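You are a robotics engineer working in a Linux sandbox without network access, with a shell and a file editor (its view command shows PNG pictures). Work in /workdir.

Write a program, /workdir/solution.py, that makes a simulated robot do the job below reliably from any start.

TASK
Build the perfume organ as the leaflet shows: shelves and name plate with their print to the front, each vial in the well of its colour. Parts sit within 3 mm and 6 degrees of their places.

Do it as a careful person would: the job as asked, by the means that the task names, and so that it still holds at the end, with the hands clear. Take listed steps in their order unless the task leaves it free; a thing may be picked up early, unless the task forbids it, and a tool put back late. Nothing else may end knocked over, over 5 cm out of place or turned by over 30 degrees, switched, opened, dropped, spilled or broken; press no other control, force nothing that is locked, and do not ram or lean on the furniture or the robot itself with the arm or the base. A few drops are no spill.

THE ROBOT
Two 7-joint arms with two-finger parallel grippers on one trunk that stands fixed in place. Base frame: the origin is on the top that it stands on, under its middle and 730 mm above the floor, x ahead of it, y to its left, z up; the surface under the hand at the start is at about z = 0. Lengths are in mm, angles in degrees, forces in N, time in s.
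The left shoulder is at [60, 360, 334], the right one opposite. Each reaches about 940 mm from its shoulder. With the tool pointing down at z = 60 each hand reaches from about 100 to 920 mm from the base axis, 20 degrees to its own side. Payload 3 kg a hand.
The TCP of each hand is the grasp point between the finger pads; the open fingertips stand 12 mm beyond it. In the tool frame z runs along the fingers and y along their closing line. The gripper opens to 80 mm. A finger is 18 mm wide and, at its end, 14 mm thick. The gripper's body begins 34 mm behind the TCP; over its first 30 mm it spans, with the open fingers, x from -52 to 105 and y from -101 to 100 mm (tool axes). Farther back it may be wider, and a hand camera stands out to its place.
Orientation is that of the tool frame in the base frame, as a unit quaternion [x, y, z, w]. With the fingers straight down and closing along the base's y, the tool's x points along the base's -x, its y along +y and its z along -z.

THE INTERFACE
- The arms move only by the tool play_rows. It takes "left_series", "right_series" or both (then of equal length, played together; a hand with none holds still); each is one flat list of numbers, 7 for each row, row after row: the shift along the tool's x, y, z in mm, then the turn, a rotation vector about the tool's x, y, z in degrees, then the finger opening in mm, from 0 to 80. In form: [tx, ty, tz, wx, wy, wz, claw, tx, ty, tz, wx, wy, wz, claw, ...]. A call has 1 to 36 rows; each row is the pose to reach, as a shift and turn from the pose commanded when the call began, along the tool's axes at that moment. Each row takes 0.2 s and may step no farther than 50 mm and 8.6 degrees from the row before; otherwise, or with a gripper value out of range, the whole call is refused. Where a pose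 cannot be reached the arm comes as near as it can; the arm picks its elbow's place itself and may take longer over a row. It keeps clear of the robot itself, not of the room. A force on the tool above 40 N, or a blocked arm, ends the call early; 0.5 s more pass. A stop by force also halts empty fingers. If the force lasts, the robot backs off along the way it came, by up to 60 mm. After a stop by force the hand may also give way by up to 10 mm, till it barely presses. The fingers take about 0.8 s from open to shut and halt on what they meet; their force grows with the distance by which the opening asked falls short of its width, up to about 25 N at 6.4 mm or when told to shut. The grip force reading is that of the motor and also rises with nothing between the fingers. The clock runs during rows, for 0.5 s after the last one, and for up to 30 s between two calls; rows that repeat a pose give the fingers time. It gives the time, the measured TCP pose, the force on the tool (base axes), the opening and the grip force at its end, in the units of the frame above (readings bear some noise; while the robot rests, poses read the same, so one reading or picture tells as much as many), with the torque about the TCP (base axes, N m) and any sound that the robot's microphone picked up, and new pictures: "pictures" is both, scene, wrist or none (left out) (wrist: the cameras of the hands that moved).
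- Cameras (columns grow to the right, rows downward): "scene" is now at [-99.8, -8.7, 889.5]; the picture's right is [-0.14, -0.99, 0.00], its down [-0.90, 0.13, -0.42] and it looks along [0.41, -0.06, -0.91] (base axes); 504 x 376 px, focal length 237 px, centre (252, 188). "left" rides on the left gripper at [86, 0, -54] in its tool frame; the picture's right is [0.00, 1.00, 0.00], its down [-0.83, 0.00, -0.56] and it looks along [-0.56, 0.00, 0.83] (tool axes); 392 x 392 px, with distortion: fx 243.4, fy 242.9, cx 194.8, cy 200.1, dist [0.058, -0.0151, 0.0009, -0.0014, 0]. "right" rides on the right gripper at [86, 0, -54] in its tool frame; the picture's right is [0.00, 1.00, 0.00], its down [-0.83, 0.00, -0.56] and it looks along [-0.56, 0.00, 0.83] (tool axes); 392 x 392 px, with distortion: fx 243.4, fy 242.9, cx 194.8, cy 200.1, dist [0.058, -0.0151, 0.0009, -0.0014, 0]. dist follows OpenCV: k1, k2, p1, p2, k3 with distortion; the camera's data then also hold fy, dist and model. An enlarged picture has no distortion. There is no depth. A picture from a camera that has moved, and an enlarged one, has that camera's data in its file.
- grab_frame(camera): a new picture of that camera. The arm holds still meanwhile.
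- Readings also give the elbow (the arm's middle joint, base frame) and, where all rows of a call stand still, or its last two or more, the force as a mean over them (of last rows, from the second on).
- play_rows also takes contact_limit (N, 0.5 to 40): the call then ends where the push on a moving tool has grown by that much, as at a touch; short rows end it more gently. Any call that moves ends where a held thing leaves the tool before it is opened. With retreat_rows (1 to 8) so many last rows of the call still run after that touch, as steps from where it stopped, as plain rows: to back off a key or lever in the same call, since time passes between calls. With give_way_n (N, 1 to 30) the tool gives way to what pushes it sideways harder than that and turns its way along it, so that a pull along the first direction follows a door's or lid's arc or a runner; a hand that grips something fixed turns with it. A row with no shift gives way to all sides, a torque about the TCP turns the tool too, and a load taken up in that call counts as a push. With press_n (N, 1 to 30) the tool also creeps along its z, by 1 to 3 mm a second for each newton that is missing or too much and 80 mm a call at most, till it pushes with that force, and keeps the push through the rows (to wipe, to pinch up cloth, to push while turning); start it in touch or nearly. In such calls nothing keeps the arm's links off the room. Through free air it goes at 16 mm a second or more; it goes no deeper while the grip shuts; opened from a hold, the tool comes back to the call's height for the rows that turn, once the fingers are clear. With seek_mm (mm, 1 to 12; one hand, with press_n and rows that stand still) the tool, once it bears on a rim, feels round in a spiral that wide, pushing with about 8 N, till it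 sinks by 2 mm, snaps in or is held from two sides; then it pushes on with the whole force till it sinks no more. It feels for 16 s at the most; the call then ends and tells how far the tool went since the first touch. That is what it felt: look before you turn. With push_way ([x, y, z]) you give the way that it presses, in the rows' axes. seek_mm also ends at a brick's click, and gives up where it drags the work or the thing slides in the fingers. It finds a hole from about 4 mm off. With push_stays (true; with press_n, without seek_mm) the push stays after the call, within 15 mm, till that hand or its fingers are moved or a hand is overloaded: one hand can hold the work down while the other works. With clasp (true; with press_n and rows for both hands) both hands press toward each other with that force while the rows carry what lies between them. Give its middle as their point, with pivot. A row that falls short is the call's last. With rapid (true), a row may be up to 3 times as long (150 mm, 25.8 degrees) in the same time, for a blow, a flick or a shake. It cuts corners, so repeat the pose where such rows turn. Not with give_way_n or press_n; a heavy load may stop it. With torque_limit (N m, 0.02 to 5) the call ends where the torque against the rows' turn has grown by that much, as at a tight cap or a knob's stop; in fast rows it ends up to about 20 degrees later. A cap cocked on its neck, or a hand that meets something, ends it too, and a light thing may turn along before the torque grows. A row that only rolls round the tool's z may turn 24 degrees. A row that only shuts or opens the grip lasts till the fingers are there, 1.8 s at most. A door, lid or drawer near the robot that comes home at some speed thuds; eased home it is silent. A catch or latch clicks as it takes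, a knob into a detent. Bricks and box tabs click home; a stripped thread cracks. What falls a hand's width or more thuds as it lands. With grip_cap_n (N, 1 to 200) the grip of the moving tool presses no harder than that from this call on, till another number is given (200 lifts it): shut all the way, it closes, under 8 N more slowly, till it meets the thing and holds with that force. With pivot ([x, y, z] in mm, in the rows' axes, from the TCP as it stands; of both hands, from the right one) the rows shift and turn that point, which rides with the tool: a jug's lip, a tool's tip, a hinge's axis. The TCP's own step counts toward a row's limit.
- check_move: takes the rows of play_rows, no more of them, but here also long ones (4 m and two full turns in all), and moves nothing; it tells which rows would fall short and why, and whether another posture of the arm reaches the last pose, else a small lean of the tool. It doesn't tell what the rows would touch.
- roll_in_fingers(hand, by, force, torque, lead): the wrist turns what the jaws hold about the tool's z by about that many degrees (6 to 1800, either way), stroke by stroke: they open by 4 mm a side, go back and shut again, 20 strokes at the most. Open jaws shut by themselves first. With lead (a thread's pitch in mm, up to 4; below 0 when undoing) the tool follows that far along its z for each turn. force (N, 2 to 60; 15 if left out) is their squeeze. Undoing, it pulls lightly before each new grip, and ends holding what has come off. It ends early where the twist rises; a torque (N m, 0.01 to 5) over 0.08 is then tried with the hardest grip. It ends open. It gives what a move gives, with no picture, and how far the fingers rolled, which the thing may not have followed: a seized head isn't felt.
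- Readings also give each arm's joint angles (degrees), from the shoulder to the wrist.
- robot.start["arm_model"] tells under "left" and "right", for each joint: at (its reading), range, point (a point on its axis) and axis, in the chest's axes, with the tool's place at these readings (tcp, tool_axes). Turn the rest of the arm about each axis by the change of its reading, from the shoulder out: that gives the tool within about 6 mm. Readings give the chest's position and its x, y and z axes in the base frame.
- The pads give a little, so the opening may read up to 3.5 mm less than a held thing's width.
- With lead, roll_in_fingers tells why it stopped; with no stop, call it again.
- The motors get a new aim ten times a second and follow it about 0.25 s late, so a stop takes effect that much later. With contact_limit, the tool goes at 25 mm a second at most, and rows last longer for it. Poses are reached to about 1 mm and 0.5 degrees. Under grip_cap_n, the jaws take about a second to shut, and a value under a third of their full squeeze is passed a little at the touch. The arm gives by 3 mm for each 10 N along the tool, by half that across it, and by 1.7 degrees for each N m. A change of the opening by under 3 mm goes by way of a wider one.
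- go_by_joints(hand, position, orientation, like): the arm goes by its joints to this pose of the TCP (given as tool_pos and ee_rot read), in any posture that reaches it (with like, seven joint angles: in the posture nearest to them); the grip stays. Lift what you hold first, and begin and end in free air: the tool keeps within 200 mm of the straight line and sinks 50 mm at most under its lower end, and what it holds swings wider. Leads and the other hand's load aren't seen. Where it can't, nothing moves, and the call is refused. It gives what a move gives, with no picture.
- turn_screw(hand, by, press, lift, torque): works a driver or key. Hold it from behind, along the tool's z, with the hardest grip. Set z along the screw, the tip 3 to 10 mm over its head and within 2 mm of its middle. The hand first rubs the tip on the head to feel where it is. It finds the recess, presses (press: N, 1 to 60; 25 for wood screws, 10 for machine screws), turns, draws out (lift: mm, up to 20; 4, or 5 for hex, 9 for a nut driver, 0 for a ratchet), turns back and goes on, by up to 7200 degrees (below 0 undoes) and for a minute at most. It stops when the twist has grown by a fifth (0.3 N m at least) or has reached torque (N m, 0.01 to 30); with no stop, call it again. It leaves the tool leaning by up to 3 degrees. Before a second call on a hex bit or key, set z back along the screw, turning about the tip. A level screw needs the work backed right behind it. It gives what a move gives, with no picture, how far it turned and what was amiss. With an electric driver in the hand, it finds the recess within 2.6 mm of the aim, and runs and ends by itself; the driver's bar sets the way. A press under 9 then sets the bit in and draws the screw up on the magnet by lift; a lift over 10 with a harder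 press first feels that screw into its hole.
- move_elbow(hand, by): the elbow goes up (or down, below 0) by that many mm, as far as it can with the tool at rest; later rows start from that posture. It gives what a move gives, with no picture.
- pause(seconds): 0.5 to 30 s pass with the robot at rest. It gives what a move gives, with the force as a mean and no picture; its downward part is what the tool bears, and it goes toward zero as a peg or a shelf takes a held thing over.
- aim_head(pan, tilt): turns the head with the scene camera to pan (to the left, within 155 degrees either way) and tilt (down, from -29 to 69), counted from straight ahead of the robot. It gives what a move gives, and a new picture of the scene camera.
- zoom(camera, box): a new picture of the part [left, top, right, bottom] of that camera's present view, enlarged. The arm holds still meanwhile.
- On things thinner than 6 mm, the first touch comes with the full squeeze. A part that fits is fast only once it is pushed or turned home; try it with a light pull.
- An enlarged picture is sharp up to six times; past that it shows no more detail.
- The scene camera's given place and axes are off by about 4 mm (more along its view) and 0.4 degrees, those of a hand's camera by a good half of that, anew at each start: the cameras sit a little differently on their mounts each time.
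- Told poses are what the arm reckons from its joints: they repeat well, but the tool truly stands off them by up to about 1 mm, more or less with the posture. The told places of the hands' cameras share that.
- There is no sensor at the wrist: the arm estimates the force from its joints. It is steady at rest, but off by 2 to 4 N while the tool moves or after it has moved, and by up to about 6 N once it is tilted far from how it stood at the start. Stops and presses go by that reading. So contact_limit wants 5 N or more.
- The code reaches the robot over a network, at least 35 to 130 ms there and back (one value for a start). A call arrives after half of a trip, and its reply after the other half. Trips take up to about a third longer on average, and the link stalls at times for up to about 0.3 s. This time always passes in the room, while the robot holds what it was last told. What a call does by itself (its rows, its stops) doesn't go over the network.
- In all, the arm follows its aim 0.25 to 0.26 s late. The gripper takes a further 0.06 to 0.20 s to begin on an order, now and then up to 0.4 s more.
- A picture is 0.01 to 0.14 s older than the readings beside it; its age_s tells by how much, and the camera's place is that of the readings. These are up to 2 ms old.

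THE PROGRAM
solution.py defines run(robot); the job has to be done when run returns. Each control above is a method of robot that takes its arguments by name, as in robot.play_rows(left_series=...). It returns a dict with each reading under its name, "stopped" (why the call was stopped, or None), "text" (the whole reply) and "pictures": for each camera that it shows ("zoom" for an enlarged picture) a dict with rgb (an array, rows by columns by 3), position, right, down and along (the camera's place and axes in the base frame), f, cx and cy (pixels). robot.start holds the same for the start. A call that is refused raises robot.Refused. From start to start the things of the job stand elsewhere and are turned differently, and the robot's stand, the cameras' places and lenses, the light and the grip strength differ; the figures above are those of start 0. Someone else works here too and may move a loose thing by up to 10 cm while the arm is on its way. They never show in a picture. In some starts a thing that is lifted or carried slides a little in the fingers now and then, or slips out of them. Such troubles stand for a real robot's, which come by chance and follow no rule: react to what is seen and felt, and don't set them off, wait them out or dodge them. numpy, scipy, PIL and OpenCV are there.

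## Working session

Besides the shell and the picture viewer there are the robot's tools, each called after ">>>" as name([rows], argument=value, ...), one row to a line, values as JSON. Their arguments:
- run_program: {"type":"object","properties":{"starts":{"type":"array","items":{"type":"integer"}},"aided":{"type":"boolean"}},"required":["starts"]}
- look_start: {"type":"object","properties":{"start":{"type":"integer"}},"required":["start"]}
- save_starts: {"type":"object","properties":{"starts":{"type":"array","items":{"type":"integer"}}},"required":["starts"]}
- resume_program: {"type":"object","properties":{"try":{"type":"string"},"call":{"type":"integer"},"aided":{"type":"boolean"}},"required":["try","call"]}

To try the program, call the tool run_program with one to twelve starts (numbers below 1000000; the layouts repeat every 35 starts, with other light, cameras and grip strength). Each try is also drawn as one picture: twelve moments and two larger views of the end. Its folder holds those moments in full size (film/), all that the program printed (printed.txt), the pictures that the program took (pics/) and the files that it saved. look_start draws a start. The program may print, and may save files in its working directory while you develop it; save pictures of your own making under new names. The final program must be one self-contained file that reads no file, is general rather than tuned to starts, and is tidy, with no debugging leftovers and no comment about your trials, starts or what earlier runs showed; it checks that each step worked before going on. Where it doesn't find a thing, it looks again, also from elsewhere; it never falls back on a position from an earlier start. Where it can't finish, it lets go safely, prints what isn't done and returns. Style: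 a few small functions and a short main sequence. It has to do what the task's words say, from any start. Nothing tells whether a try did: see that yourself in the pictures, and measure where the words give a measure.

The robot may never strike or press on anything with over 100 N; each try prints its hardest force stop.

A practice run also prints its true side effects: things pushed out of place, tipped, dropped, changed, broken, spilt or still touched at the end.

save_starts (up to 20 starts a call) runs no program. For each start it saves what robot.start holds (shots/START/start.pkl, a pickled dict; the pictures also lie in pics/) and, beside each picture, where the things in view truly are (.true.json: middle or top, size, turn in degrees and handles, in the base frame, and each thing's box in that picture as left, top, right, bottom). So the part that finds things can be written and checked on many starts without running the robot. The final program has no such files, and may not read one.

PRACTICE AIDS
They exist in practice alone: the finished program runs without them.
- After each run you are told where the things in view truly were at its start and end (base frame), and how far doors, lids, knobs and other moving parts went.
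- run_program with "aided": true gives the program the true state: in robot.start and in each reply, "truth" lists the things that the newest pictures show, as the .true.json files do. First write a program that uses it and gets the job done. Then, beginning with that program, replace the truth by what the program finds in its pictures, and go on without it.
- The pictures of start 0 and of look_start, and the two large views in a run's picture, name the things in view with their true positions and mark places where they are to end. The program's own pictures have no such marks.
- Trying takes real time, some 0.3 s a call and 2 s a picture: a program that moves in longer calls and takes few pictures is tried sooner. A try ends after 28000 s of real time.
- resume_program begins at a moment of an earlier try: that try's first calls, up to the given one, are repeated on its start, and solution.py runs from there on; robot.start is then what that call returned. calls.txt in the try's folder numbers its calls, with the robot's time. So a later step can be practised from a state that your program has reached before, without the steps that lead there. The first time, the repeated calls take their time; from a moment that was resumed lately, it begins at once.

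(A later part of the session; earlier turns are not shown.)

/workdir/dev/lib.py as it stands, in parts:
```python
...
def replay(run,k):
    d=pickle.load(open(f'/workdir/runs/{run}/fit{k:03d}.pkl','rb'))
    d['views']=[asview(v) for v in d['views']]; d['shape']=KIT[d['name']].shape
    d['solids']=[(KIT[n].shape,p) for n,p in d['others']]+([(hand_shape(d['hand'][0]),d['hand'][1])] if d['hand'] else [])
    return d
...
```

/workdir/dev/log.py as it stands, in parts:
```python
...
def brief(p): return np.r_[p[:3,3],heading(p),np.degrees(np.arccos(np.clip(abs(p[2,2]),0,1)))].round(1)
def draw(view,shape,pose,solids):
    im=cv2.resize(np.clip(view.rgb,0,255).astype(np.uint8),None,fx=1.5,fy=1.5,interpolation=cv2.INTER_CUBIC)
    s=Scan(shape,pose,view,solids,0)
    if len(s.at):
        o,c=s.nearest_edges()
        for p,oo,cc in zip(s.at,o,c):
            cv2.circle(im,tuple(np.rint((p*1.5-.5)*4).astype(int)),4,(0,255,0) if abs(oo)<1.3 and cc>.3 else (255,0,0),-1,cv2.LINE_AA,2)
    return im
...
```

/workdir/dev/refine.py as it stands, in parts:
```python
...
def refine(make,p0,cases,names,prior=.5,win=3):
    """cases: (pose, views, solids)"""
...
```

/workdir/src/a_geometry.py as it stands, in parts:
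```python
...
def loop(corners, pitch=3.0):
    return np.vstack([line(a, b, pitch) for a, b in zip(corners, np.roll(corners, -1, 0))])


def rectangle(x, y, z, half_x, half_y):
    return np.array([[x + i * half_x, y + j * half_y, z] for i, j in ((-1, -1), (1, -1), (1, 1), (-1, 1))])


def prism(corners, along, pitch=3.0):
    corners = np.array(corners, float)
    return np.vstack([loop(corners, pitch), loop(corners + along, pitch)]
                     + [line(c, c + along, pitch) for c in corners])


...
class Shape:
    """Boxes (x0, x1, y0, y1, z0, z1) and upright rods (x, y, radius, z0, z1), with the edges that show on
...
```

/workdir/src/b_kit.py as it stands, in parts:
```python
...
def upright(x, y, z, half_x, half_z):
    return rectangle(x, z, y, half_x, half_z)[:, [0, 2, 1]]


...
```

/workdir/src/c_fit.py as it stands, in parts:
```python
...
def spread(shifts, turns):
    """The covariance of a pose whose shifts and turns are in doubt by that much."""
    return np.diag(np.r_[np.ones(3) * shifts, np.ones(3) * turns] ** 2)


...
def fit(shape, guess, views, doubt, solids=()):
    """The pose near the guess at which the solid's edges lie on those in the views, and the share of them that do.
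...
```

```bash
cd /workdir; cat src/c_fit.py src/e_arm.py
```

```text
# ---------------------------------------------------------------- fitting a solid to the edges in pictures

class View:
    """A picture without distortion and the pose of its camera (x right, y down, z along)."""

    def __init__(self, picture):
        self.rgb = picture["rgb"].astype(np.float32)
        self.f, self.centre = picture["f"], np.array([picture["cx"], picture["cy"]])
        self.size = np.array(self.rgb.shape[1::-1])
        self.pose = shift(*picture["position"])
        self.pose[:3, :3] = Rotation.from_matrix(np.array([picture[k] for k in ("right", "down", "along")]).T).as_matrix()

    @property
    def eye(self):
        return self.pose[:3, 3]

    def pixels(self, points):
        p = (points - self.eye) @ self.pose[:3, :3]
        return self.f * p[..., :2] / np.maximum(p[..., 2:], 1.0) + self.centre

    def shows(self, pixels, margin=3):
        return ((pixels > margin) & (pixels < self.size - margin)).all(-1)

    def colours(self, pixels):
        at = (pixels - 0.5).astype(np.float32).reshape(len(pixels), -1, 2)
        return cv2.remap(self.rgb, at, None, cv2.INTER_LINEAR, borderMode=cv2.BORDER_REPLICATE).reshape(*pixels.shape[:-1], 3)


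class Camera:
    def __init__(self, robot, name, picture):
        self.robot, self.name, self.whole, self.correction = robot, name, View(picture), np.eye(4)

    def enlarge(self, pose, points, margin=14):
        """A new picture of the part of the view that holds the points, the camera being at about that pose."""
        self.whole.pose, size = pose, self.whole.size
        pixels = np.clip(self.whole.pixels(points), 0, size)
        half = size * np.clip(((np.ptp(pixels, axis=0) / 2 + margin) / size).max(), 1 / 12, 0.5)
        middle = np.clip((pixels.min(0) + pixels.max(0)) / 2, half, size - half)
        reply = self.robot.zoom(camera=self.name, box=[float(v) for v in (*(middle - half), *(middle + half))])
        view = View(reply["pictures"]["zoom"])
        view.pose = view.pose @ self.correction
        return view


def spread(shifts, turns):
    """The covariance of a pose whose shifts and turns are in doubt by that much."""
    return np.diag(np.r_[np.ones(3) * shifts, np.ones(3) * turns] ** 2)


def in_sight(points, eye, solids):
    """Which points no solid (shape, pose) hides from the eye."""
    rays = points[:, None] + unit(eye - points)[:, None] * np.r_[1.2, 2.5:20:2.5, 20:220:4.0][:, None]
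    seen = np.ones(len(points), bool)
    for shape, pose in solids:
        local = carry(inv(pose), rays)
        near = ((local > shape.corners.min(0)) & (local < shape.corners.max(0))).all(-1)
        near &= norm(rays - points[:, None]) < norm(eye - points)[:, None] - 25
        seen[np.nonzero(near)[0][shape.distance(local[near]) < -0.05]] = False
    return seen


def telling_edges(shape, pose, view, solids):
    """The solid's edge samples that show in the view on their own: their places on it, pixels and directions."""
    outline = shape.outline(carry(inv(pose), view.eye))
    points = carry(pose, outline[:, :3])
    keep = view.shows(view.pixels(points))
    keep[keep] = in_sight(points[keep], view.eye, [(shape, pose), *solids])
    outline, points = outline[keep], points[keep]
    at = view.pixels(points)
    along = unit(view.pixels(points + 0.1 * outline[:, 3:] @ pose[:3, :3].T) - at)
    lengthwise, across = (np.abs(((at - at[:, None]) * way[:, None]).sum(2)) for way in (along, along[:, ::-1] * [1, -1]))
    near = (lengthwise < 2.7 * view.f / norm(points - view.eye)[:, None]) & (norm(points - points[:, None]) > 4)
    crowded = (near & (across > 0.8) & (across < 3.5) & (np.abs(along @ along.T) > 0.98)).any(1)
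    keep = ~crowded & (points[:, 2] > min(TRAY_TOP + 0.5, carry(pose, shape.corners)[:, 2].max() - 3))
    return outline[keep, :3], at[keep], along[keep]


class Scan:
    """The contrast across each edge sample of a solid, and how the samples move with its pose."""

    def __init__(self, shape, pose, view, solids, reach_mm):
        self.local, self.at, along = telling_edges(shape, pose, view, solids)
        self.view, self.across = view, along[:, ::-1] * [1, -1]
        self.scale = view.f / norm(carry(pose, shape.middle) - view.eye)
        self.reach = int(np.clip(reach_mm * self.scale, 5, 90))
        about = shift(*shape.middle)
        self.slopes = np.array([self.moved(pose @ about @ step(1e-2 * e) @ inv(about)) for e in np.eye(6)]).T * 1e2
        if len(self.at):
            offsets = np.arange(-self.reach, self.reach + 1)[:, None, None] * self.across[:, None, None]
            strip = view.colours(self.at[:, None, None] + offsets + np.arange(-2, 3)[:, None] * along[:, None, None])
            self.change = norm(gaussian_filter1d(strip.mean(2), 1.0, axis=1, order=1))
            self.contrast = self.change / (self.change + 1.5 + 0.03 * gaussian_filter1d(strip.mean((2, 3)), 2.0, axis=1))

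    def moved(self, pose):
        return ((self.view.pixels(carry(pose, self.local)) - self.at) * self.across).sum(1)

    def agreement(self, sixes, blur):
        """The summed contrast under the samples for each of many small steps of the pose."""
        spread = gaussian_filter1d(maximum_filter1d(self.contrast, 2 * int(blur) + 1, axis=1), max(blur, 0.5), axis=1)
        index = np.clip(np.rint(sixes @ self.slopes.T).astype(int) + self.reach, 0, 2 * self.reach)
        return spread[np.arange(len(spread)), index].sum(1)

    def nearest_edges(self):
        """Offset (px) and contrast of the best edge close to each sample."""
        c, rows = self.change, np.arange(len(self.change))
        peak = (c[:, 1:-1] >= c[:, :-2]) & (c[:, 1:-1] > c[:, 2:])
        offsets = np.arange(1 - self.reach, self.reach)
        k = np.argmax(peak * self.contrast[:, 1:-1] / (1 + (offsets / 3.0) ** 2), 1) + 1
        a, b, d = c[rows, k - 1], c[rows, k], c[rows, k + 1]
        return k - self.reach + 0.5 * (a - d) / np.minimum(a - 2 * b + d, -1e-6), self.contrast[rows, k] * peak[rows, k - 1]


def fit(shape, guess, views, doubt, solids=()):
    """The pose near the guess at which the solid's edges lie on those in the views, and the share of them that do.
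    doubt is the covariance of the guess, in the solid's axes about its middle."""
    about = shift(*shape.middle)
    rng = np.random.default_rng(0)
    sigma = np.sqrt(np.diag(doubt))
    reach = 2.5 * (sigma[:3].max() + np.radians(sigma[3:].max()) * norm(shape.corners - shape.middle).max())
    scans = [s for s in (Scan(shape, guess, v, solids, reach) for v in views) if len(s.at)]
    if sum(len(s.at) for s in scans) < 12:
        return guess, 0.0
    trust = np.linalg.inv(doubt)
    six, cloud = np.zeros(6), doubt * 1.5
    for _ in range(7):
        sixes = np.vstack([six, rng.multivariate_normal(six, cloud, 1500)])
        blurs = [0.25 * np.sqrt(np.mean((s.slopes @ cloud * s.slopes).sum(1))) for s in scans]
        score = sum(s.agreement(sixes, b) for s, b in zip(scans, blurs)) - 0.5 * (sixes @ trust * sixes).sum(1)
        best = sixes[np.argsort(-score)[:40]]
        six, cloud = best[:10].mean(0), np.cov(best.T) + cloud * 0.02
    for tolerance in (2.5, 1.5, 1.0):
        pose = guess @ about @ step(six) @ inv(about)
        scans = [s for s in (Scan(shape, pose, v, solids, 0) for v in views) if len(s.at)]
        if not scans:
            return guess, 0.0
        slopes = np.vstack([s.slopes for s in scans])
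        offsets, contrast = np.hstack([s.nearest_edges() for s in scans])
        change = np.zeros(6)
        for _ in range(8):
            miss = offsets - slopes @ change
            weight = contrast ** 2 / (1 + (miss / tolerance) ** 2) ** 2
            change = np.linalg.solve(slopes.T * weight @ slopes + trust, slopes.T * weight @ offsets - trust @ six)
        six = six + change
    close = np.abs(miss) < 1.0 + 0.25 * np.mean([s.scale for s in scans])
    return guess @ about @ step(six) @ inv(about), float(np.mean(close & (contrast > 0.3)))


# ---------------------------------------------------------------- the arms

class Trouble(Exception):
    """A step did not go as planned."""


@lru_cache(maxsize=None)
def hand_shape(gap):
    """The hand in the tool's frame, with its fingers, body, motor, camera and wrist."""
    g = gap / 2
    finger = [(-9, 9, g, g + 14.5, -6, 12), (-10, 10, g + 5, g + 20, -14, -6), (-10.5, 10.5, g + 5, g + 26, -34, -14)]
    other = [(x0, x1, -y1, -y0, z0, z1) for x0, x1, y0, y1, z0, z1 in finger]
    return Shape(boxes=finger + other + [(-19, 19, -95, 95, -45, -34), (-22, 22, -101, 101, -110, -45),
                                         (-52, -22, -17, 17, -82, -45), (72, 108, -22, 22, -84, -48),
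                                         (22, 80, -12, 12, -105, -65)], rods=[(0, 0, 46, -300, -95)])


def pad_shape(gap):
    """Those edges of the two finger pads that show sharply in the hand's camera."""
    edges = [((8.9, 1, 9.3), (8.9, 8.5, 9.3)), ((8.9, 9.5, 8.3), (8.9, 9.5, -5.8)), ((8.9, 8.5, -5.8), (8.9, 0, -5.8)),
             ((8.9, 0, -5.8), (-8.9, 0, -5.8)), ((-8.9, 0, -5.8), (-8.9, 7.5, -5.8))]
    return Shape(boxes=[(-8.8, 8.8, y, y + 9, -5.7, 9) for y in (-gap / 2 - 9, gap / 2)],
                 edges=[line(*(np.array(e) + [0, gap / 2, 0]) * [1, s, 1], 0.6) for e in edges for s in (-1, 1)])


class Chain:
    """The joints of an arm, to tell beforehand how freely it reaches a pose."""

    def __init__(self, start, name):
        model = start["arm_model"][name]
        self.at = np.radians(model["at"])
        self.low, self.high = np.radians(model["range"]).T
        self.points, self.axes = np.add(model["point"], start["chest position"]), unit(np.array(model["axis"]))
        self.tool = shift(*np.add(model["tcp"], start["chest position"]))
        self.tool[:3, :3] = np.transpose(model["tool_axes"])

    def forward(self, joints):
        """The tool's pose and how it moves with each joint."""
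        links = [np.eye(4)]
        for point, spin in zip(self.points, Rotation.from_rotvec(self.axes * (joints - self.at)[:, None]).as_matrix()):
            link = shift(*(point - spin @ point))
            link[:3, :3] = spin
            links.append(links[-1] @ link)
        pose, links = links[-1] @ self.tool, np.array(links[:-1])
        points, axes = (np.einsum("kij,kj->ki", links[:, :3, :3], v) for v in (self.points, self.axes))
        return pose, np.vstack([np.cross(axes, pose[:3, 3] - points - links[:, :3, 3]).T / 300, axes.T])

    def solve(self, goal, joints, rounds):
        """The joints for the goal, and how far (degrees) they stay from their limits; below zero if out of reach."""
        for k in range(rounds):
            pose, slopes = self.forward(joints)
            miss = np.r_[(goal - pose)[:3, 3] / 300, Rotation.from_matrix(goal[:3, :3] @ pose[:3, :3].T).as_rotvec()]
            back = slopes.T @ np.linalg.inv(slopes @ slopes.T + 1e-4 * np.eye(6))
            urge = 0.02 / np.maximum(self.high - joints, 0.05) ** 2 - 0.02 / np.maximum(joints - self.low, 0.05) ** 2
            urge = np.clip(urge + joints * [0, 0, 0.1, 0, 0.2, 0, 0], -0.2, 0.2) * (k < rounds - 3)
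            change = back @ miss - urge + back @ slopes @ urge
            joints = np.clip(joints + change / max(1, 2 * np.abs(change).max()), self.low, self.high)
        margin = np.degrees(np.minimum(joints - self.low, self.high - joints).min())
        return joints, margin if norm(miss) < 0.005 else -300 * norm(miss)

    def posture(self, goal):
        x, y, _ = goal[:3, 3] - self.points[0]
        seeds = [np.r_[np.arctan2(y, x) * self.axes[0, 2], np.radians([10, 0, 130, 0, 40, roll])] for roll in (-150, 60)]
        return max((self.solve(goal, seed, 24) for seed in seeds), key=lambda found: found[1])

    def ease_along(self, poses, joints):
        least = np.inf
        for pose in poses:
            joints, margin = self.solve(pose, joints, 6)
            least = min(least, margin)
        return least

    def arc(self, a, b, laps):
        """Poses from a to b round the shoulder, with the tool turning by so many laps more than it has to."""
        (ra, wa), (rb, wb) = ((np.hypot(x, y), np.arctan2(y, x)) for x, y, _ in (p[:3, 3] - self.points[0] for p in (a, b)))
        yaw = wrap(heading(b) - heading(a)) + 360 * laps
        lean = between(a, turn(z=-yaw) @ b)[3:]
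        n = int(max(np.hypot(np.hypot(ra - rb, max(ra, rb) * (wa - wb)), (a - b)[2, 3]) / 45, (abs(yaw) + norm(lean)) / 8)) + 1
        poses = []
        for t in np.arange(1, n + 1) / n:
            r, w, ahead, _, z = np.r_[ra, wa, a[:3, 3]] * (1 - t) + np.r_[rb, wb, b[:3, 3]] * t
            x, y = self.points[0, :2] + [r * np.cos(w), r * np.sin(w)]
            poses.append(turn(z=yaw * t) @ a @ turn(*lean * t))
            poses[-1][:3, 3] = min(x, max(ahead, 450)), y, z
        return poses


class Arm:
    def __init__(self, robot, name):
        self.robot, self.name, self.chain = robot, name, Chain(robot.start, name)
        self.read(robot.start)
        self.aim, self.opening = self.pose, 80.0
        self.camera = Camera(robot, name, robot.start["pictures"][name])
        self.mount = inv(self.pose) @ self.camera.whole.pose
        outward = np.sign(self.chain.points[0, 1])
        self.rest = shift(220, 800 * outward, 420) @ downward(180 + 60 * outward)

    def read(self, reply):
        self.pose = shift(*reply[self.name + "_tool_pos"])
        self.pose[:3, :3] = Rotation.from_quat(reply[self.name + "_ee_rot"]).as_matrix()
        self.gap, self.force = reply[self.name + "_finger_gap"], np.array(reply[self.name + "_ft_force"])
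        self.joints = np.radians(reply[self.name + "_joint angles"])

    def rows(self, poses):
        series, last = [], np.zeros(3)
        for pose in poses:
            six = between(self.aim, pose)
            last = min((six[3:] + 360 * k * unit(six[3:]) for k in (-1, 0, 1)), key=lambda spin: norm(spin - last))
            series += [*six[:3], *last, self.opening]
        return {self.name + "_series": [float(v) for v in series]}

    def play(self, poses, opening=None, **options):
        """Runs through the poses; returns why it stopped early, if it did."""
        self.opening = self.opening if opening is None else opening
        while poses:
            n = len(list(itertools.takewhile(lambda p: norm(between(self.aim, p)[3:]) < 160, poses[:36])))
            reply = self.robot.play_rows(**self.rows(poses[:n]), **options)
            self.read(reply)
            miss = between(poses[n - 1], self.pose)
            if reply["stopped"] or norm(miss) > 25:
                self.aim = self.pose
                return reply["stopped"] or f"the {self.name} arm falls short"
            self.aim, poses = poses[n - 1] @ step(miss * (0.5 if norm(miss) < 1.5 else 1.0)), poses[n:]
        return None

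    def follow(self, poses, **options):
        if why := self.play(poses, **options):
            raise Trouble(why)

    def glide(self, goal, pitch=30.0, **options):
        return self.play(straight(self.aim, goal, pitch, pitch / 4.3) + [goal], **options)

    def grip(self, opening):
        self.play([self.aim] * 2, opening)

    def reaches(self, poses):
        poses = poses[:-1][::len(poses) // 30 + 1] + poses[-1:]
        return "every row is in reach" in self.robot.check_move(**self.rows(poses))["text"]

    def look(self, points):
        view = self.camera.enlarge(self.pose @ self.mount, points)
        self.pose = view.pose @ inv(self.mount @ self.camera.correction)
        return view

    def calibrate(self):
        """Finds how the camera truly sits on the hand, from where the finger pads show."""
        self.grip(70.0)
        pads = pad_shape(self.gap)
        views = [self.look(carry(self.pose, corners * 1.1)) for corners in np.split(pads.corners, 2)]
        for view in views:
            view.pose = self.pose @ self.mount
        seen, share = fit(pads, self.pose, views, spread(2.5, 0.03))
        if share > 0.4:
            self.camera.correction = inv(seen @ self.mount) @ self.pose @ self.mount
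```

```bash
cd /workdir; cat src/f_parts.py src/g_bench.py
```

```text
# ---------------------------------------------------------------- the parts, their places and how to hold them

@dataclass(eq=False)
class Grip:
    pose: np.ndarray  # of the tool, in the part's frame
    width: float
    opening: float
    cost: float = 0.0
    inside: bool = False  # the fingers stand in wells


@dataclass(eq=False)
class Part:
    name: str
    shape: Shape
    grips: list = ()
    place: np.ndarray = None  # in the base's frame
    rests_on: tuple = ()
    depth: float = 0.0  # how far it sinks into or onto what it rests on
    pose: np.ndarray = None
    done: bool = False

    @property
    def solid(self):
        return self.shape, self.pose

    @property
    def corners(self):
        return carry(self.pose, self.shape.corners)


def side_grips():
    return [Grip(shift(0, 33, STEP_Z[0] - 7) @ downward(yaw) @ turn(y=lean), 8, 24, cost + abs(lean) / 8)
            for yaw, cost in ((90, 0), (-90, 2)) for lean in (0, -20, 20)]


def shelf_grips():
    return [Grip(shift(x, 0, SHELF_TOP + 3) @ downward(yaw), 27.4, 41.5, cost, True)
            for x in (-28, 28) for yaw, cost in ((-90, 0), (90, 2))]


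def vial_grips():
    return [Grip(shift(z=VIAL_TOP - 5) @ downward(yaw) @ turn(y=lean), 21, 34, abs(lean) / 5 + abs(aside) / 5)
            for lean in (0, 25) for aside in (0, -20, 20) for yaw in (aside - 90, aside + 90)]


def plate_grips():
    return [Grip(shift(x, 0, PLATE_TOP + 2) @ downward(yaw), 6, 20) for x in (-28, 28) for yaw in (0, 180)]


def make_kit():
    """The base and then the other parts, in the leaflet's order."""
    base = Part("base", base_shape(), place=np.eye(4), done=True)
    sides = [Part(f"{name} side", side_shape(), side_grips(), shift(x, SIDE_Y, SLOT_FLOOR), (base,), 10)
             for name, x in (("left", -SIDE_X), ("right", SIDE_X))]
    shelves = [Part(f"{colour} shelf", shelf_shape(colour), shelf_grips(), shift(0, SIDE_Y + y, SLOT_FLOOR + z), sides, PEG)
               for colour, y, z in zip(LEAFLET, STEP_Y, STEP_Z)]
    vials = [Part(f"{colour} vial", vial_shape(colour), vial_grips(), shelf.place @ shift(x, 0, WELL_FLOOR), (shelf,), 10)
             for shelf, colours in zip(shelves, LEAFLET.values()) for colour, x in zip(colours, WELL_X)]
    plate = Part("name plate", plate_shape(), plate_grips(), shift(0, PLATE_Y, SLOT_FLOOR), (base,), 10)
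    return [base, *sides, *shelves, *vials, plate]


def goal_of(part):
    """The part's place, as the things that it rests on stand now."""
    goals = [under.pose @ inv(under.place) @ part.place for under in part.rests_on]
    if len(goals) == 1:
        return goals[0]
    a, b = (carry(goal, np.array([x, 0, 0])) for goal, x in zip(goals, (-SIDE_X, SIDE_X)))
    return shift(*(a + b) / 2) @ turn(z=np.degrees(np.arctan2(*(b - a)[1::-1])))


def level(pose):
    return shift(*pose[:3, 3]) @ turn(z=heading(pose))


# ---------------------------------------------------------------- the work

ROOM = [(Shape(boxes=[(-100, 740, -500, 480, -50, 0)]), np.eye(4)), (Shape(boxes=[(735, 800, -900, 900, 0, 900)]), np.eye(4)),
        (Shape(boxes=[(0, 30, -260, 260, 0, 260)]), shift(x=535) @ turn(y=33)),
        (Shape(boxes=[(-150, 90, -45, 45, 0, 300)], rods=[(60, y, 95, 0, 420) for y in (-360, 360)]), np.eye(4))]


class Bench:
    def __init__(self, robot):
        self.robot, self.parts = robot, make_kit()
        self.base = self.parts[0]
        self.arms = [Arm(robot, name) for name in ("left", "right")]
        self.busy = None

    def solids(self, *but):
        return [p.solid for p in self.parts if p.pose is not None and p not in but]

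    # ---- moving

    def room_for(self, tool, opening, load=None):
        """The least gap of the hand, and of its load (part, pose in the tool's frame), from everything else."""
        others = self.solids(load and load[0]) + ROOM
        least = clearance(hand_shape(opening), tool, others)
        return min(least, clearance(load[0].shape, tool @ load[1], others)) if load else least

    def way_to(self, arm, goal, load=None):
        """The lowest clear way up, over and down to the goal, if there is one."""
        start, refusals = arm.aim, 0
        for height in np.arange(0, 251, 25) + min(start[2, 3], goal[2, 3]):
            a, b = (shift(z=max(0, height - p[2, 3])) @ p for p in (start, goal))
            for laps in (0, -1, 1):
                cruise = arm.chain.arc(a, b, laps)
                way = straight(start, a) + cruise + straight(b, goal) + [goal]
                if arm.chain.ease_along(way, arm.joints) < 2:
                    continue
                if any(self.room_for(p, arm.opening, load) < 12 for p in cruise):
                    break
                if arm.reaches(way):
                    return way
                refusals += 1
            if refusals > 2:
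                break
        return None

    def travel(self, arm, goal, load=None):
        way = self.way_to(arm, goal, load)
        if not way:
            raise Trouble(f"the {arm.name} arm finds no way")
        arm.follow(way)

    def park(self):
        if self.busy:
            self.travel(self.busy, self.busy.rest)
        self.busy = None

    def call_up(self, arm):
        if arm is not self.busy:
            self.park()
        self.busy = arm

    # ---- looking

    def refit(self, part, views, doubt, hand=None):
        solids = self.solids(part) + ([(hand_shape(hand.gap), hand.pose)] if hand else [])
        return fit(part.shape, part.pose, views, doubt, solids)

    def inspect(self, arm, part, tool):
        """Looks at the part from two places above the tool's pose."""
        views = []
        for x, y in ((0, -35), (0, 35), (0, 0), (-35, 0), (35, 0)):
            if len(views) < 2 and (way := self.way_to(arm, tool @ shift(x, y, -85))):
                arm.follow(way)
                views.append(arm.look(part.corners))
        pose, share = self.refit(part, views, spread(4, (1.5, 1.5, 3)), arm)
        if share < 0.45:
            raise Trouble(f"the {part.name} is not where it was")
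        part.pose = pose

    def sight_goal(self, arm, part, doubt):
        """Looks at what the part is to rest on."""
        anchor = part.rests_on[0] if len(part.rests_on) == 1 else self.base
        view = arm.look(anchor.corners)
        before = anchor.pose = level(anchor.pose)
        pose, share = self.refit(anchor, [view], spread((doubt, doubt, 1), (0.25, 0.25, doubt / 3)), arm)
        if share < 0.45:
            raise Trouble(f"the {anchor.name} is not where it was")
        for other in self.parts:
            if other.done:
                other.pose = level(pose) @ inv(before) @ other.pose
        anchor.pose = pose
        for under in part.rests_on:
            if under is not anchor:
                under.pose, _ = self.refit(under, [view], spread(0.7, (0.3, 0.3, 0.4)), arm)

    def sight_load(self, arm, part, hold):
        """How the part truly lies in the hand."""
        part.pose = arm.pose @ hold
        axes = np.kron(np.eye(2), hold[:3, :3])
        doubt = axes.T @ spread((1.5, 0.3, 1.0), (0.3, 1.5, 0.3)) @ axes
        part.pose, share = self.refit(part, [arm.look(part.corners)], doubt, arm)
        return inv(arm.pose) @ part.pose

    # ---- handling

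    def choose(self, part, goal):
        options = []
        for grip in part.grips:
            ends = part.pose @ grip.pose, goal @ grip.pose
            room = min(clearance(hand_shape(grip.opening), tool, self.solids(part) + ROOM, 8) for tool in ends)
            for arm in self.arms if room > 1.5 else ():
                ease = min(arm.chain.posture(tool @ shift(z=z))[1] for tool in ends for z in (0, -85))
                if ease > 4:
                    options.append((min(ease, 16) + room - grip.cost + 3 * (arm is self.busy), arm, grip))
        if not options:
            raise Trouble(f"no hand can bring the {part.name} to its place")
        return max(options, key=lambda o: o[0])[1:]

    def pick(self, arm, part, grip):
        tool = part.pose @ grip.pose
        arm.opening = grip.opening
        self.travel(arm, tool @ shift(z=-45))
        if why := arm.glide(tool @ shift(z=-14), 10) or arm.glide(tool, 2.5, contact_limit=7):
            raise Trouble(why)
        arm.grip(0.0)
        if abs(arm.gap - grip.width) > 4:
            raise Trouble(f"the fingers missed the {part.name}")
        hold = inv(arm.pose) @ part.pose
        if why := arm.glide(shift(z=30) @ arm.aim, 5):
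            raise Trouble(why)
        return hold

    def sink(self, arm, tool, above):
        """Lowers the hand to the tool's pose; where its load meets a rim, it tries a little to the side."""
        for k in range(14):
            aside = shift(*0.5 * np.sqrt(k) * np.array([np.cos(2.4 * k), np.sin(2.4 * k)]))
            arm.glide(shift(z=above) @ aside @ tool, 3)
            arm.glide(shift(z=-1) @ aside @ tool, 1.0, contact_limit=5)
            if (arm.pose - tool)[2, 3] < 1.5:
                return aside
        raise Trouble("it does not go in")

    def put(self, arm, part, grip, hold):
        self.travel(arm, shift(z=70) @ goal_of(part) @ inv(hold), (part, hold))
        part.pose = arm.pose @ hold
        self.sight_goal(arm, part, 4)
        hold = self.sight_load(arm, part, hold)
        arm.glide(shift(z=part.depth + 14) @ goal_of(part) @ inv(hold), 15)
        part.pose = arm.pose @ hold
        self.sight_goal(arm, part, 1)
        goal = goal_of(part)
        if "side" in part.name:
            corner = lambda y, z, tilt: goal @ shift(0, 66 + y, z) @ turn(x=-tilt) @ shift(y=-66) @ inv(hold)
            aside = self.sink(arm, corner(-2.5, 6, 3), 7)
            arm.glide(aside @ corner(0.8, 6, 3), 1.5)
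            arm.glide(aside @ corner(0.8, 6, 0), 1.5)
            arm.glide(aside @ corner(0.3, -1.5, 0), 1.0, contact_limit=5)
        else:
            aside = self.sink(arm, shift(z=part.depth - 5) @ goal @ inv(hold), 8)
            arm.glide(shift(z=-1.5) @ aside @ goal @ inv(hold), 1.2, contact_limit=5)
        part.pose = arm.pose @ hold
        arm.grip(grip.opening)
        arm.glide(arm.aim @ shift(z=-30), 6)

    def install(self, part):
        arm, grip = self.choose(part, goal_of(part))
        self.call_up(arm)
        self.inspect(arm, part, part.pose @ grip.pose)
        self.put(arm, part, grip, self.pick(arm, part, grip))
        self.inspect(arm, part, part.pose @ grip.pose)
        part.done = True
```

```bash
cd /workdir; cat dev/log.py dev/m_aid.py dev/m_pl.py dev/st0.py dev/build.py dev/lib.py dev/sheet.py dev/sum.sh dev/refine.py
```

```text
import pickle,time,builtins,traceback,os
np.set_printoptions(suppress=True,precision=2,linewidth=200)
LOG=open('log.txt','w'); CLOCK=[0,0]
T0=time.time()
def log(*a): builtins.print('%4.0f'%(time.time()-T0),'%4.0f #%d'%tuple(CLOCK),*a,file=LOG,flush=True)
def brief(p): return np.r_[p[:3,3],heading(p),np.degrees(np.arccos(np.clip(abs(p[2,2]),0,1)))].round(1)
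def draw(view,shape,pose,solids):
    im=cv2.resize(np.clip(view.rgb,0,255).astype(np.uint8),None,fx=1.5,fy=1.5,interpolation=cv2.INTER_CUBIC)
    s=Scan(shape,pose,view,solids,0)
    if len(s.at):
        o,c=s.nearest_edges()
        for p,oo,cc in zip(s.at,o,c):
            cv2.circle(im,tuple(np.rint((p*1.5-.5)*4).astype(int)),4,(0,255,0) if abs(oo)<1.3 and cc>.3 else (255,0,0),-1,cv2.LINE_AA,2)
    return im
NF=[0]
_refit=Bench.refit
def refit(self,part,views,doubt,hand=None,*a,**k):
    t=time.time(); g=part.pose; r=_refit(self,part,views,doubt,hand,*a,**k); NF[0]+=1
    solids=self.solids(part)+([(hand_shape(hand.gap),hand.pose)] if hand else [])
    im=np.hstack([draw(v,part.shape,r[0],solids) for v in views]); cv2.putText(im,'%d %s %.2f'%(NF[0],part.name,r[1]),(4,18),0,.6,(255,255,0),2)
    cv2.imwrite('fit%03d.jpg'%NF[0],im[...,::-1])
    pickle.dump(dict(name=part.name,guess=g,views=[dict(v.__dict__,rgb=v.rgb.astype(np.uint8)) for v in views],doubt=doubt,others=[(p.name,p.pose) for p in self.parts if p is not part and p.pose is not None],hand=hand and (hand.gap,hand.pose),result=r),open('fit%03d.pkl'%NF[0],'wb'))
    log('  fit',NF[0],part.name,'%.2f'%r[1],'d',between(g,r[0]),'at',brief(r[0]))
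    return r
Bench.refit=refit
class Spy:
    def __init__(s,r): s._r=r; s.start=r.start; s.Refused=r.Refused; s.truth={}
    def __getattr__(s,n):
        f=getattr(s._r,n)
        def call(**k):
            d=f(**k); CLOCK[0]=d.get('clock',CLOCK[0])
            if n!='check_move': CLOCK[1]+=1
            if n=='check_move' and 'every row' not in d['text']: log('  check:',d['text'][:200].replace('\n',' | '))
            if n in('play_rows','go_by_joints'):
                h=k.get('hand') or ('left' if 'left_series' in k else 'right')
                extra=[l for l in d['text'].split('\n') if not l.startswith(('left_','right_','chest','head','clock','left joints','right joints'))]
                s.last=('   ',h[0],len(k.get(h+'_series',[]))//7,{a:b for a,b in k.items() if 'series' not in a} or '',d[h+'_tool_pos'],'gap',d[h+'_finger_gap'],'F',d[h+'_ft_force'],' | '.join(extra).replace('the force on the tool changed by as much as was asked; the commanded pose now lies on the row\'s line, as far along as the tool got','touch')[:330])
            return d
        return call
for _n in('pick','put','install','choose'):
    def _w(f,n):
        def g(self,*a,**k):
            log(n,*[x.name for x in a if hasattr(x,'name')]); r=f(self,*a,**k)
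            if n=='choose': log('  ->',r[0].name,between(np.eye(4),r[1].pose@turn(x=180)))
            return r
        return g
    if hasattr(Bench,_n): setattr(Bench,_n,_w(getattr(Bench,_n),_n))
def from_truth(bench,truth):
    P={p.name:p for p in bench.parts}; sides=['left side','right side']
    for t in truth:
        n=t['name']; w=n.split()[0]
        n='base' if 'base' in n else sides.pop(0) if 'side' in n else {'cream':'cream','pink':'rose','green':'teal'}[w]+' shelf' if 'shelf' in n else w+' vial' if 'vial' in n else n
        if n in P: P[n].pose=shift(*t['centre'])@turn(z=t['yaw'])@shift(z=-t['size'][2]/2)

_play=Arm.play
def play(self,poses,*a,**k):
    r=_play(self,poses,*a,**k); log(*self.robot.last,'err',(self.pose-poses[-1])[:3,3].round(1)); return r
Arm.play=play
def restore(bench,poses,done):
    for p in bench.parts:
        p.pose=np.array(poses[p.name]); p.done=p.name in done or p is bench.base
def run(robot):
    robot=Spy(robot); bench=Bench(robot)
    from_truth(bench,robot.start['truth'])
    try:
        for arm in bench.arms:
            bench.travel(arm,arm.rest); arm.calibrate(); log(between(np.eye(4),arm.camera.correction))
        for part in bench.parts[1:-1]: bench.install(part)
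        bench.park()
        log('END',{p.name:p.pose.round(4).tolist() for p in bench.parts})
    except Trouble as e:
        log('TROUBLE',e); print(e)
def run(robot):
    print(list(robot.start['pictures']))
    robot=Spy(robot)
    for n in ('left','right'):
        if n not in robot.start['pictures']: robot.start['pictures'][n]=robot.grab_frame(camera=n)['pictures'][n]
    bench=Bench(robot); restore(bench,POSES,[p.name for p in bench.parts[:-1]])
    arm=bench.arms[1]; arm.calibrate(); part=bench.parts[-1]; bench.busy=arm
    V=[]
    for yaw,x,y,z in((-90,0,20,100),(90,0,-20,100),(0,40,-35,100),(180,-40,35,100)):
        w=bench.way_to(arm,part.pose@shift(x,y,z)@downward(yaw))
        if w: arm.follow(w); V.append(arm.look(part.corners))
    part.pose,s=bench.refit(part,V,spread(2,1),arm)
POSES={'base': [[-0.0243, 0.9997, 0.0004, 384.0965], [-0.9997, -0.0243, -0.0001, -18.3095], [-0.0001, -0.0004, 1.0, 0.2576], [0.0, 0.0, 0.0, 1.0]], 'left side': [[-0.0227, 0.9997, 0.0074, 403.0131], [-0.9997, -0.0227, -0.0008, 76.5443], [-0.0006, -0.0075, 1.0, 5.8044], [0.0, 0.0, 0.0, 1.0]], 'right side': [[-0.0226, 0.9997, 0.0028, 398.4657], [-0.9997, -0.0226, -0.0011, -114.0169], [-0.001, -0.0028, 1.0, 5.0843], [0.0, 0.0, 0.0, 1.0]], 'cream shelf': [[-0.0317, 0.9995, -0.0003, 444.5519], [-0.9995, -0.0317, -0.0015, -19.2764], [-0.0015, 0.0003, 1.0, 87.6338], [0.0, 0.0, 0.0, 1.0]], 'rose shelf': [[-0.0265, 0.9996, -0.0, 400.6496], [-0.9996, -0.0265, -0.0002, -18.6123], [-0.0002, 0.0, 1.0, 60.0725], [0.0, 0.0, 0.0, 1.0]], 'teal shelf': [[-0.0252, 0.9997, 0.002, 356.2063], [-0.9997, -0.0252, -0.0013, -17.4464], [-0.0012, -0.002, 1.0, 32.3412], [0.0, 0.0, 0.0, 1.0]], 'yellow vial': [[-0.0329, 0.9995, 0.0023, 446.8489], [-0.9995, -0.0329, -0.0003, 36.1766], [-0.0002, -0.0023, 1.0, 94.1317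], [0.0, 0.0, 0.0, 1.0]], 'orange vial': [[-0.0321, 0.9995, -0.003, 444.6494], [-0.9995, -0.0321, -0.0019, -19.3811], [-0.0019, 0.0029, 1.0, 94.535], [0.0, 0.0, 0.0, 1.0]], 'green vial': [[-0.0298, 0.9996, -0.0002, 443.3192], [-0.9996, -0.0298, -0.0019, -75.4827], [-0.0019, 0.0001, 1.0, 93.3542], [0.0, 0.0, 0.0, 1.0]], 'pink vial': [[-0.0296, 0.9996, -0.0047, 402.5014], [-0.9996, -0.0296, -0.003, 37.2485], [-0.0032, 0.0046, 1.0, 66.9619], [0.0, 0.0, 0.0, 1.0]], 'purple vial': [[-0.0267, 0.9996, -0.0027, 401.1954], [-0.9996, -0.0267, -0.001, -18.5789], [-0.0011, 0.0027, 1.0, 66.9901], [0.0, 0.0, 0.0, 1.0]], 'white vial': [[-0.0242, 0.9997, 0.0024, 399.5336], [-0.9997, -0.0242, -0.0004, -74.918], [-0.0003, -0.0024, 1.0, 66.6521], [0.0, 0.0, 0.0, 1.0]], 'black vial': [[-0.0304, 0.9995, 0.0021, 357.4273], [-0.9995, -0.0304, -0.0044, 38.8037], [-0.0043, -0.0023, 1.0, 38.4913], [0.0, 0.0, 0.0, 1.0]], 'red vial': [[-0.0292, 0.9996, -0.0029, 357.0059], [-0.9996, -0.0292, -0.0006, -17.5691], [-0.0007, 0.0028, 1.0, 38.8009], [0.0, 0.0, 0.0, 1.0]], 'blue vial': [[-0.0263, 0.9997, -0.0022, 355.6789], [-0.9997, -0.0263, -0.0023, -73.0324], [-0.0024, 0.0022, 1.0, 38.624], [0.0, 0.0, 0.0, 1.0]], 'name plate': [[0.0, 1.0, 0.0, 485.0], [-1.0, 0.0, 0.0, 280.0], [0.0, 0.0, 1.0, 4.0], [0.0, 0.0, 0.0, 1.0]]}
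import sys,glob
s=''.join(open(f).read() for f in sorted(glob.glob('/workdir/src/*.py')))
for f in sys.argv[1:]: s+='\n\n'+open('/workdir/dev/'+f).read()
open('/workdir/solution.py','w').write(s)
compile(s,'solution.py','exec'); print(len(s.split('\n')),'lines')
import glob,pickle,sys,time
for f in sorted(glob.glob('/workdir/src/*.py')): exec(compile(open(f).read(),f,'exec'))
sys.path.insert(0,'/workdir/dev')
from rect import tile
np.set_printoptions(suppress=True,precision=2,linewidth=170)
def draw(view,items,solids=(),k=2,gain=1.0):
    im=cv2.resize(np.clip(view.rgb*gain,0,255).astype(np.uint8),None,fx=k,fy=k,interpolation=cv2.INTER_CUBIC)
    for shape,pose in items:
        s=Scan(shape,pose,view,[x for x in list(items)+list(solids) if x[1] is not pose],0)
        if not len(s.at): continue
        o,c=s.nearest_edges()
        for p,oo,cc in zip(s.at,o,c):
            cv2.circle(im,tuple(np.rint((p*k-.5)*4).astype(int)),4,(0,255,0) if abs(oo)<1.3 and cc>.3 else (255,0,0),-1,cv2.LINE_AA,2)
    return im
NAMES={'cream':'cream','pink':'rose','green':'teal'}
def true_pose(t):
    n=t['name']; h=t['size'][2]
    return shift(*t['centre'])@turn(z=t['yaw'])@shift(z=-h/2)
def true_shape(t):
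    n=t['name']
    if 'base' in n: return base_shape()
    if 'side' in n: return side_shape()
    if 'shelf' in n: return shelf_shape(NAMES[n.split()[0]])
    if 'vial' in n: return vial_shape(n.split()[0])
    if 'plate' in n: return plate_shape()
def asview(d):
    v=View.__new__(View); v.__dict__.update(d); v.rgb=v.rgb.astype(np.float32); return v
def moved(v,C):
    w=asview(dict(v.__dict__)); w.pose=v.pose@C; return w
KIT={p.name:p for p in make_kit()}
def replay(run,k):
    d=pickle.load(open(f'/workdir/runs/{run}/fit{k:03d}.pkl','rb'))
    d['views']=[asview(v) for v in d['views']]; d['shape']=KIT[d['name']].shape
    d['solids']=[(KIT[n].shape,p) for n,p in d['others']]+([(hand_shape(d['hand'][0]),d['hand'][1])] if d['hand'] else [])
    return d
def brief(p): return np.r_[p[:3,3],heading(p),between(level(p),p)[3:5]].round(2)
import sys,cv2,numpy as np
r=sys.argv[1]; ims=[cv2.imread(f'/workdir/runs/{r}/fit{int(k):03d}.jpg') for k in sys.argv[2:]]
P=[]
for im in ims:
    w=588 if im.shape[0]==588 else 756
    P+=[im[:,i:i+w] for i in range(0,im.shape[1],w)]
P=[cv2.resize(p,None,fx=500/max(p.shape),fy=500/max(p.shape),interpolation=cv2.INTER_AREA) for p in P]
c=3 if len(P)>4 else 2
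M=np.zeros((-(-len(P)//c)*500,c*500,3),np.uint8)
for k,p in enumerate(P): M[k//c*500:k//c*500+p.shape[0],k%c*500:k%c*500+p.shape[1]]=p
cv2.imwrite('/workdir/dev/m.png',M)
# short summary of a run's log
grep -v "END" /workdir/runs/$1/log.txt | awk '/install|TROUBLE|survey|NOTE/ {print} /fit [0-9]+/ {for(i=1;i<=NF;i++) if($i=="d"&&$(i-1)<0.6) print} /stopped|thud|click/ && !/touch/ {print} /contact_limit.: 5/ {n++; if(n==4) print "   pecks", $0} /put /{n=0}' | cut -c1-${2:-170}
from lib import *
from scipy.optimize import least_squares
def refine(make,p0,cases,names,prior=.5,win=3):
    """cases: (pose, views, solids)"""
    p=np.array(p0,float); cases=[list(c) for c in cases]
    for it in range(3):
        shape=make(p); A=[];b=[];n=len(p); N=n+6*len(cases)
        for j,(pose,views,solids) in enumerate(cases):
            for v in views:
                sc=Scan(shape,pose,v,solids,0)
                if not len(sc.at): continue
                o,c=sc.nearest_edges(); eye=carry(inv(pose),v.eye); out=shape.outline(eye)[:,:3]
                idx=[np.argmin(norm(out-l)) for l in sc.local]
                J=np.zeros((len(o),N)); J[:,n+6*j:n+6*j+6]=sc.slopes
                for i in range(n):
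                    q=p.copy(); q[i]+=1e-3; l=make(q).outline(eye)
                    if len(l)!=len(out): q[i]-=2e-3; l=make(q).outline(eye)
                    J[:,i]=((v.pixels(carry(pose,l[idx,:3]))-sc.at)*sc.across).sum(1)/(q[i]-p[i])
                k=(abs(o)<win)&(c>.3); A.append(J[k]); b.append(o[k])
        A=np.vstack(A); b=np.concatenate(b); x=np.zeros(N); reg=np.r_[[prior]*n,[.01]*(N-n)]
        for _ in range(10):
            w=1/(1+((b-A@x)/.8)**2)**2; H=A.T*w@A+np.diag(reg); x=np.linalg.solve(H,A.T*w@b)
        p+=x[:n]; about=shift(*shape.middle)
        for j,c in enumerate(cases): c[0]=c[0]@about@step(x[n+6*j:n+6*j+6])@inv(about)
        print('rms',np.std(b).round(2),np.std(b-A@x).round(2),dict(zip(names.split(),p.round(2).tolist())))
    print('sd',np.sqrt(np.diag(np.linalg.inv(H)))[:n]*.5)
    return p,cases
```

```bash
cd /workdir; ls runs runs/019_start0 runs/019_start0/pics; cat shots/0/pics/*scene.true.json | head -c 3000; python3 dev/sheet.py 019_start0 1
```

```text
runs:
002_start1
003_start0
004_start0
005_start0
006_start0
007_start0
008_start0
009_start0
010_start10
010_start12
010_start14
010_start15
010_start19
010_start3
010_start4
010_start5
010_start6
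010_start8
011_start3
011_start4
012_start0
013_start0
014_start0
015_start0
016_start0
017_start0
018_start0
018_start1
019_start0

runs/019_start0:
calls.txt
film
film.png
fit001.jpg
fit001.pkl
log.txt
pics
printed.txt
solution.py

runs/019_start0/pics:
485_left.json
485_left.png
486_right.json
486_right.png
488_zoom.json
488_zoom.png
489_zoom.json
489_zoom.png
494_zoom.json
494_zoom.png
498_zoom.json
498_zoom.png
501_zoom.json
501_zoom.png
{"time_s": 0.0, "things": [{"name": "organ base", "centre": [382.0, -19.0, 8.0], "size": [230.0, 184.0, 16.0], "yaw": -92.0, "tilt": 0, "foot_top_z": [0.0, 16.0], "box": [209, 151, 268, 196]}, {"name": "stepped side", "centre": [353.0, -359.0, 52.0], "size": [8.0, 132.0, 96.0], "yaw": -95.0, "tilt": 0, "foot_top_z": [4.0, 100.0], "box": [314, 145, 323, 182]}, {"name": "stepped side", "centre": [349.0, -404.0, 52.0], "size": [8.0, 132.0, 96.0], "yaw": -95.0, "tilt": 0, "foot_top_z": [4.0, 100.0], "box": [325, 144, 334, 181]}, {"name": "green organ shelf", "centre": [184.0, 194.0, 8.0], "size": [216.0, 42.0, 16.0], "yaw": -91.0, "tilt": 0, "foot_top_z": [0.0, 16.0], "box": [160, 216, 218, 234]}, {"name": "black essence vial", "centre": [433.0, -262.0, 43.0], "size": [27.0, 27.0, 68.0], "yaw": -95.0, "tilt": 0, "foot_top_z": [9.0, 77.0], "box": [288, 144, 297, 157]}, {"name": "red essence vial", "centre": [294.0, -195.0, 43.0], "size": [27.0, 27.0, 68.0], "yaw": -95.0, "tilt": 0, "foot_top_z": [9.0, 77.0], "box": [280, 176, 288, 188]}, {"name": "blue essence vial", "centre": [357.0, -311.0, 43.0], "size": [27.0, 27.0, 68.0], "yaw": -95.0, "tilt": 0, "foot_top_z": [9.0, 77.0], "box": [303, 158, 313, 171]}, {"name": "pink organ shelf", "centre": [377.0, 257.0, 20.0], "size": [216.0, 42.0, 16.0], "yaw": -82.0, "tilt": 0, "foot_top_z": [12.0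, 28.0], "box": [143, 170, 198, 193]}, {"name": "pink essence vial", "centre": [438.0, -207.0, 43.0], "size": [27.0, 27.0, 68.0], "yaw": -95.0, "tilt": 0, "foot_top_z": [9.0, 77.0], "box": [276, 145, 283, 158]}, {"name": "purple essence vial", "centre": [285.0, -305.0, 43.0], "size": [27.0, 27.0, 68.0], "yaw": -95.0, "tilt": 0, "foot_top_z": [9.0, 77.0], "box": [306, 174, 316, 187]}, {"name": "white essence vial", "centre": [361.0, -256.0, 43.0], "size": [27.0, 27.0, 68.0], "yaw": -95.0, "tilt": 0, "foot_top_z": [9.0, 77.0], "box": [291, 159, 299, 172]}, {"name": "cream organ shelf", "centre": [275.0, 278.0, 20.0], "size": [216.0, 42.0, 16.0], "yaw": -90.0, "tilt": 0, "foot_top_z": [12.0, 28.0], "box": [137, 195, 194, 214]}, {"name": "yellow essence vial", "centre": [366.0, -201.0, 43.0], "size": [27.0, 27.0, 68.0], "yaw": -95.0, "tilt": 0, "foot_top_z": [9.0, 77.0], "box": [278, 160, 285, 173]}, {"name": "orange essence vial", "centre": [428.0, -317.0, 43.0], "size": [27.0, 27.0, 68.0], "yaw": -95.0, "tilt": 0, "foot_top_z": [9.0, 77.0], "box": [301, 143, 310, 157]}, {"name": "green essence vial", "centre": [290.0, -250.0, 43.0], "size": [27.0, 27.0, 68.0], "yaw": -95.0, "tilt": 0, "foot_top_z": [9.0, 77.0], "box": [293, 175, 302, 187]}, {"name": "name plate", "centre": [485.0, 280.0, 21.0], "size": [140.0, 6.0, 34.0], "yaw": -90.0, "tilt": 0, "foot_top_z": [4.0, 38.0], "box": [147, 154, 183, 163]}]}
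```

View /workdir/dev/m.png

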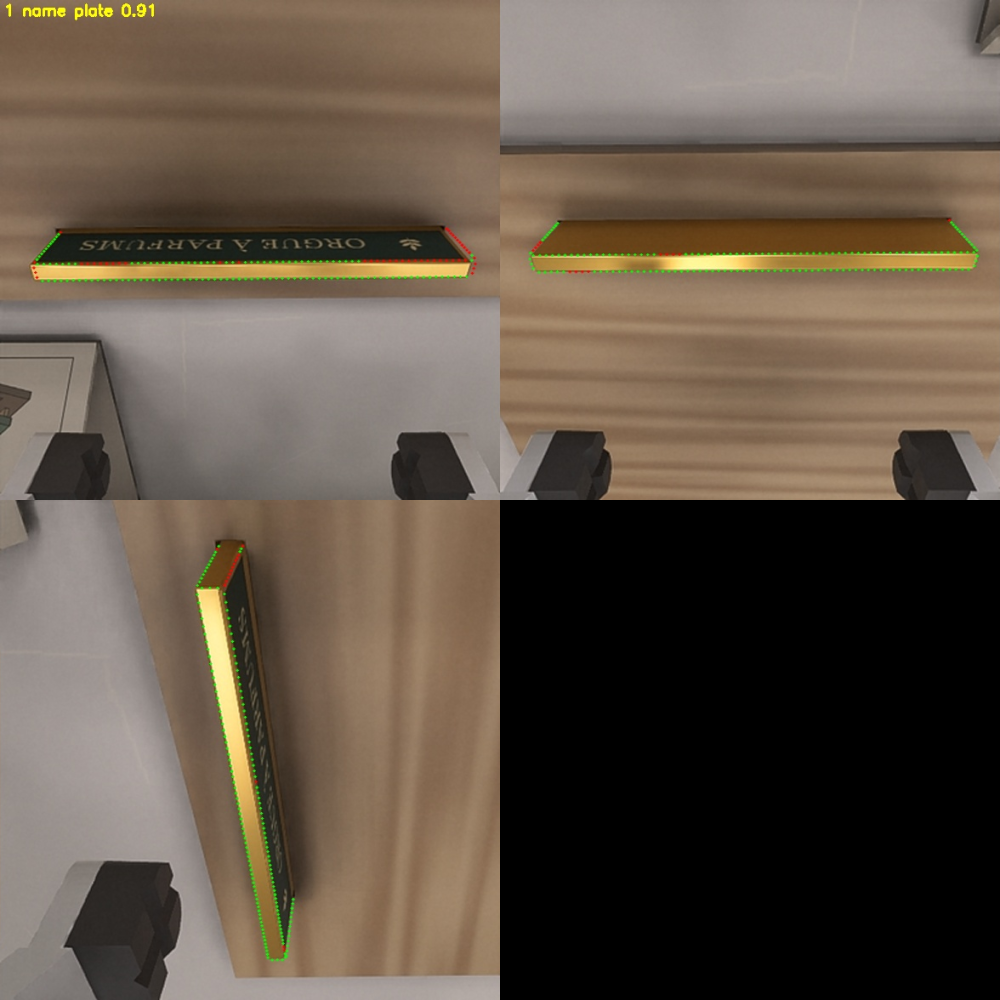

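```bash
cd /workdir/dev; cat > t10.py <<'E'
from refine import *
d=replay('019_start0',1)
def make(p):
    L,T,H,fx,z0,z1=p
    return Shape(boxes=[(-L,L,-T,T,0,H)],edges=[prism(rectangle(0,0,0,L,T),(0,0,H),2.1),loop(upright(0,-T,(z0+z1)/2,fx,(z1-z0)/2),2.1)])
for p0 in ([70,3,34,68,11,32],[70,3,34,67,12,31]):
    pose,s=fit(make(p0),d['result'][0],d['views'],spread(2,1),d['solids']); print(brief(pose),s)
    p,c=refine(make,p0,[(pose,d['views'],d['solids'])],'L T H fx z0 z1',prior=.5,win=3); print(brief(c[0][0]))
ims=[draw(v,[(make(p),c[0][0])],d['solids'],k=3) for v in d['views']]
cv2.imwrite('m.png',np.vstack([ims[0][480:720],ims[1][480:720]])[...,::-1])
E
python3 t10.py
```

```text
[487.1  280.8    4.22 -89.39   0.59   0.08] 0.8267716535433071
rms 0.92 0.56 {'L': 69.77, 'T': 2.74, 'H': 33.86, 'fx': 67.82, 'z0': 9.83, 'z1': 33.32}
rms 0.66 0.65 {'L': 69.67, 'T': 2.81, 'H': 33.75, 'fx': 68.03, 'z0': 9.7, 'z1': 33.56}
rms 0.63 0.63 {'L': 69.62, 'T': 2.81, 'H': 33.76, 'fx': 68.23, 'z0': 9.67, 'z1': 33.58}
sd [0.05 0.01 0.41 0.2  0.42 0.41]
[487.23 280.9    4.54 -89.39   0.68   0.02]
[486.73 281.11   4.17 -89.32   0.     0.12] 0.8407534246575342
rms 0.83 0.66 {'L': 69.68, 'T': 2.75, 'H': 34.96, 'fx': 68.0, 'z0': 11.03, 'z1': 31.0}
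rms 0.65 0.59 {'L': 69.68, 'T': 2.72, 'H': 34.87, 'fx': 69.01, 'z0': 10.78, 'z1': 31.34}
rms 0.62 0.57 {'L': 69.72, 'T': 2.71, 'H': 34.53, 'fx': 69.45, 'z0': 10.36, 'z1': 32.11}
sd [0.05 0.01 0.46 0.39 0.46 0.57]
[487.05 280.84   3.85 -89.42   0.22   0.02]
```

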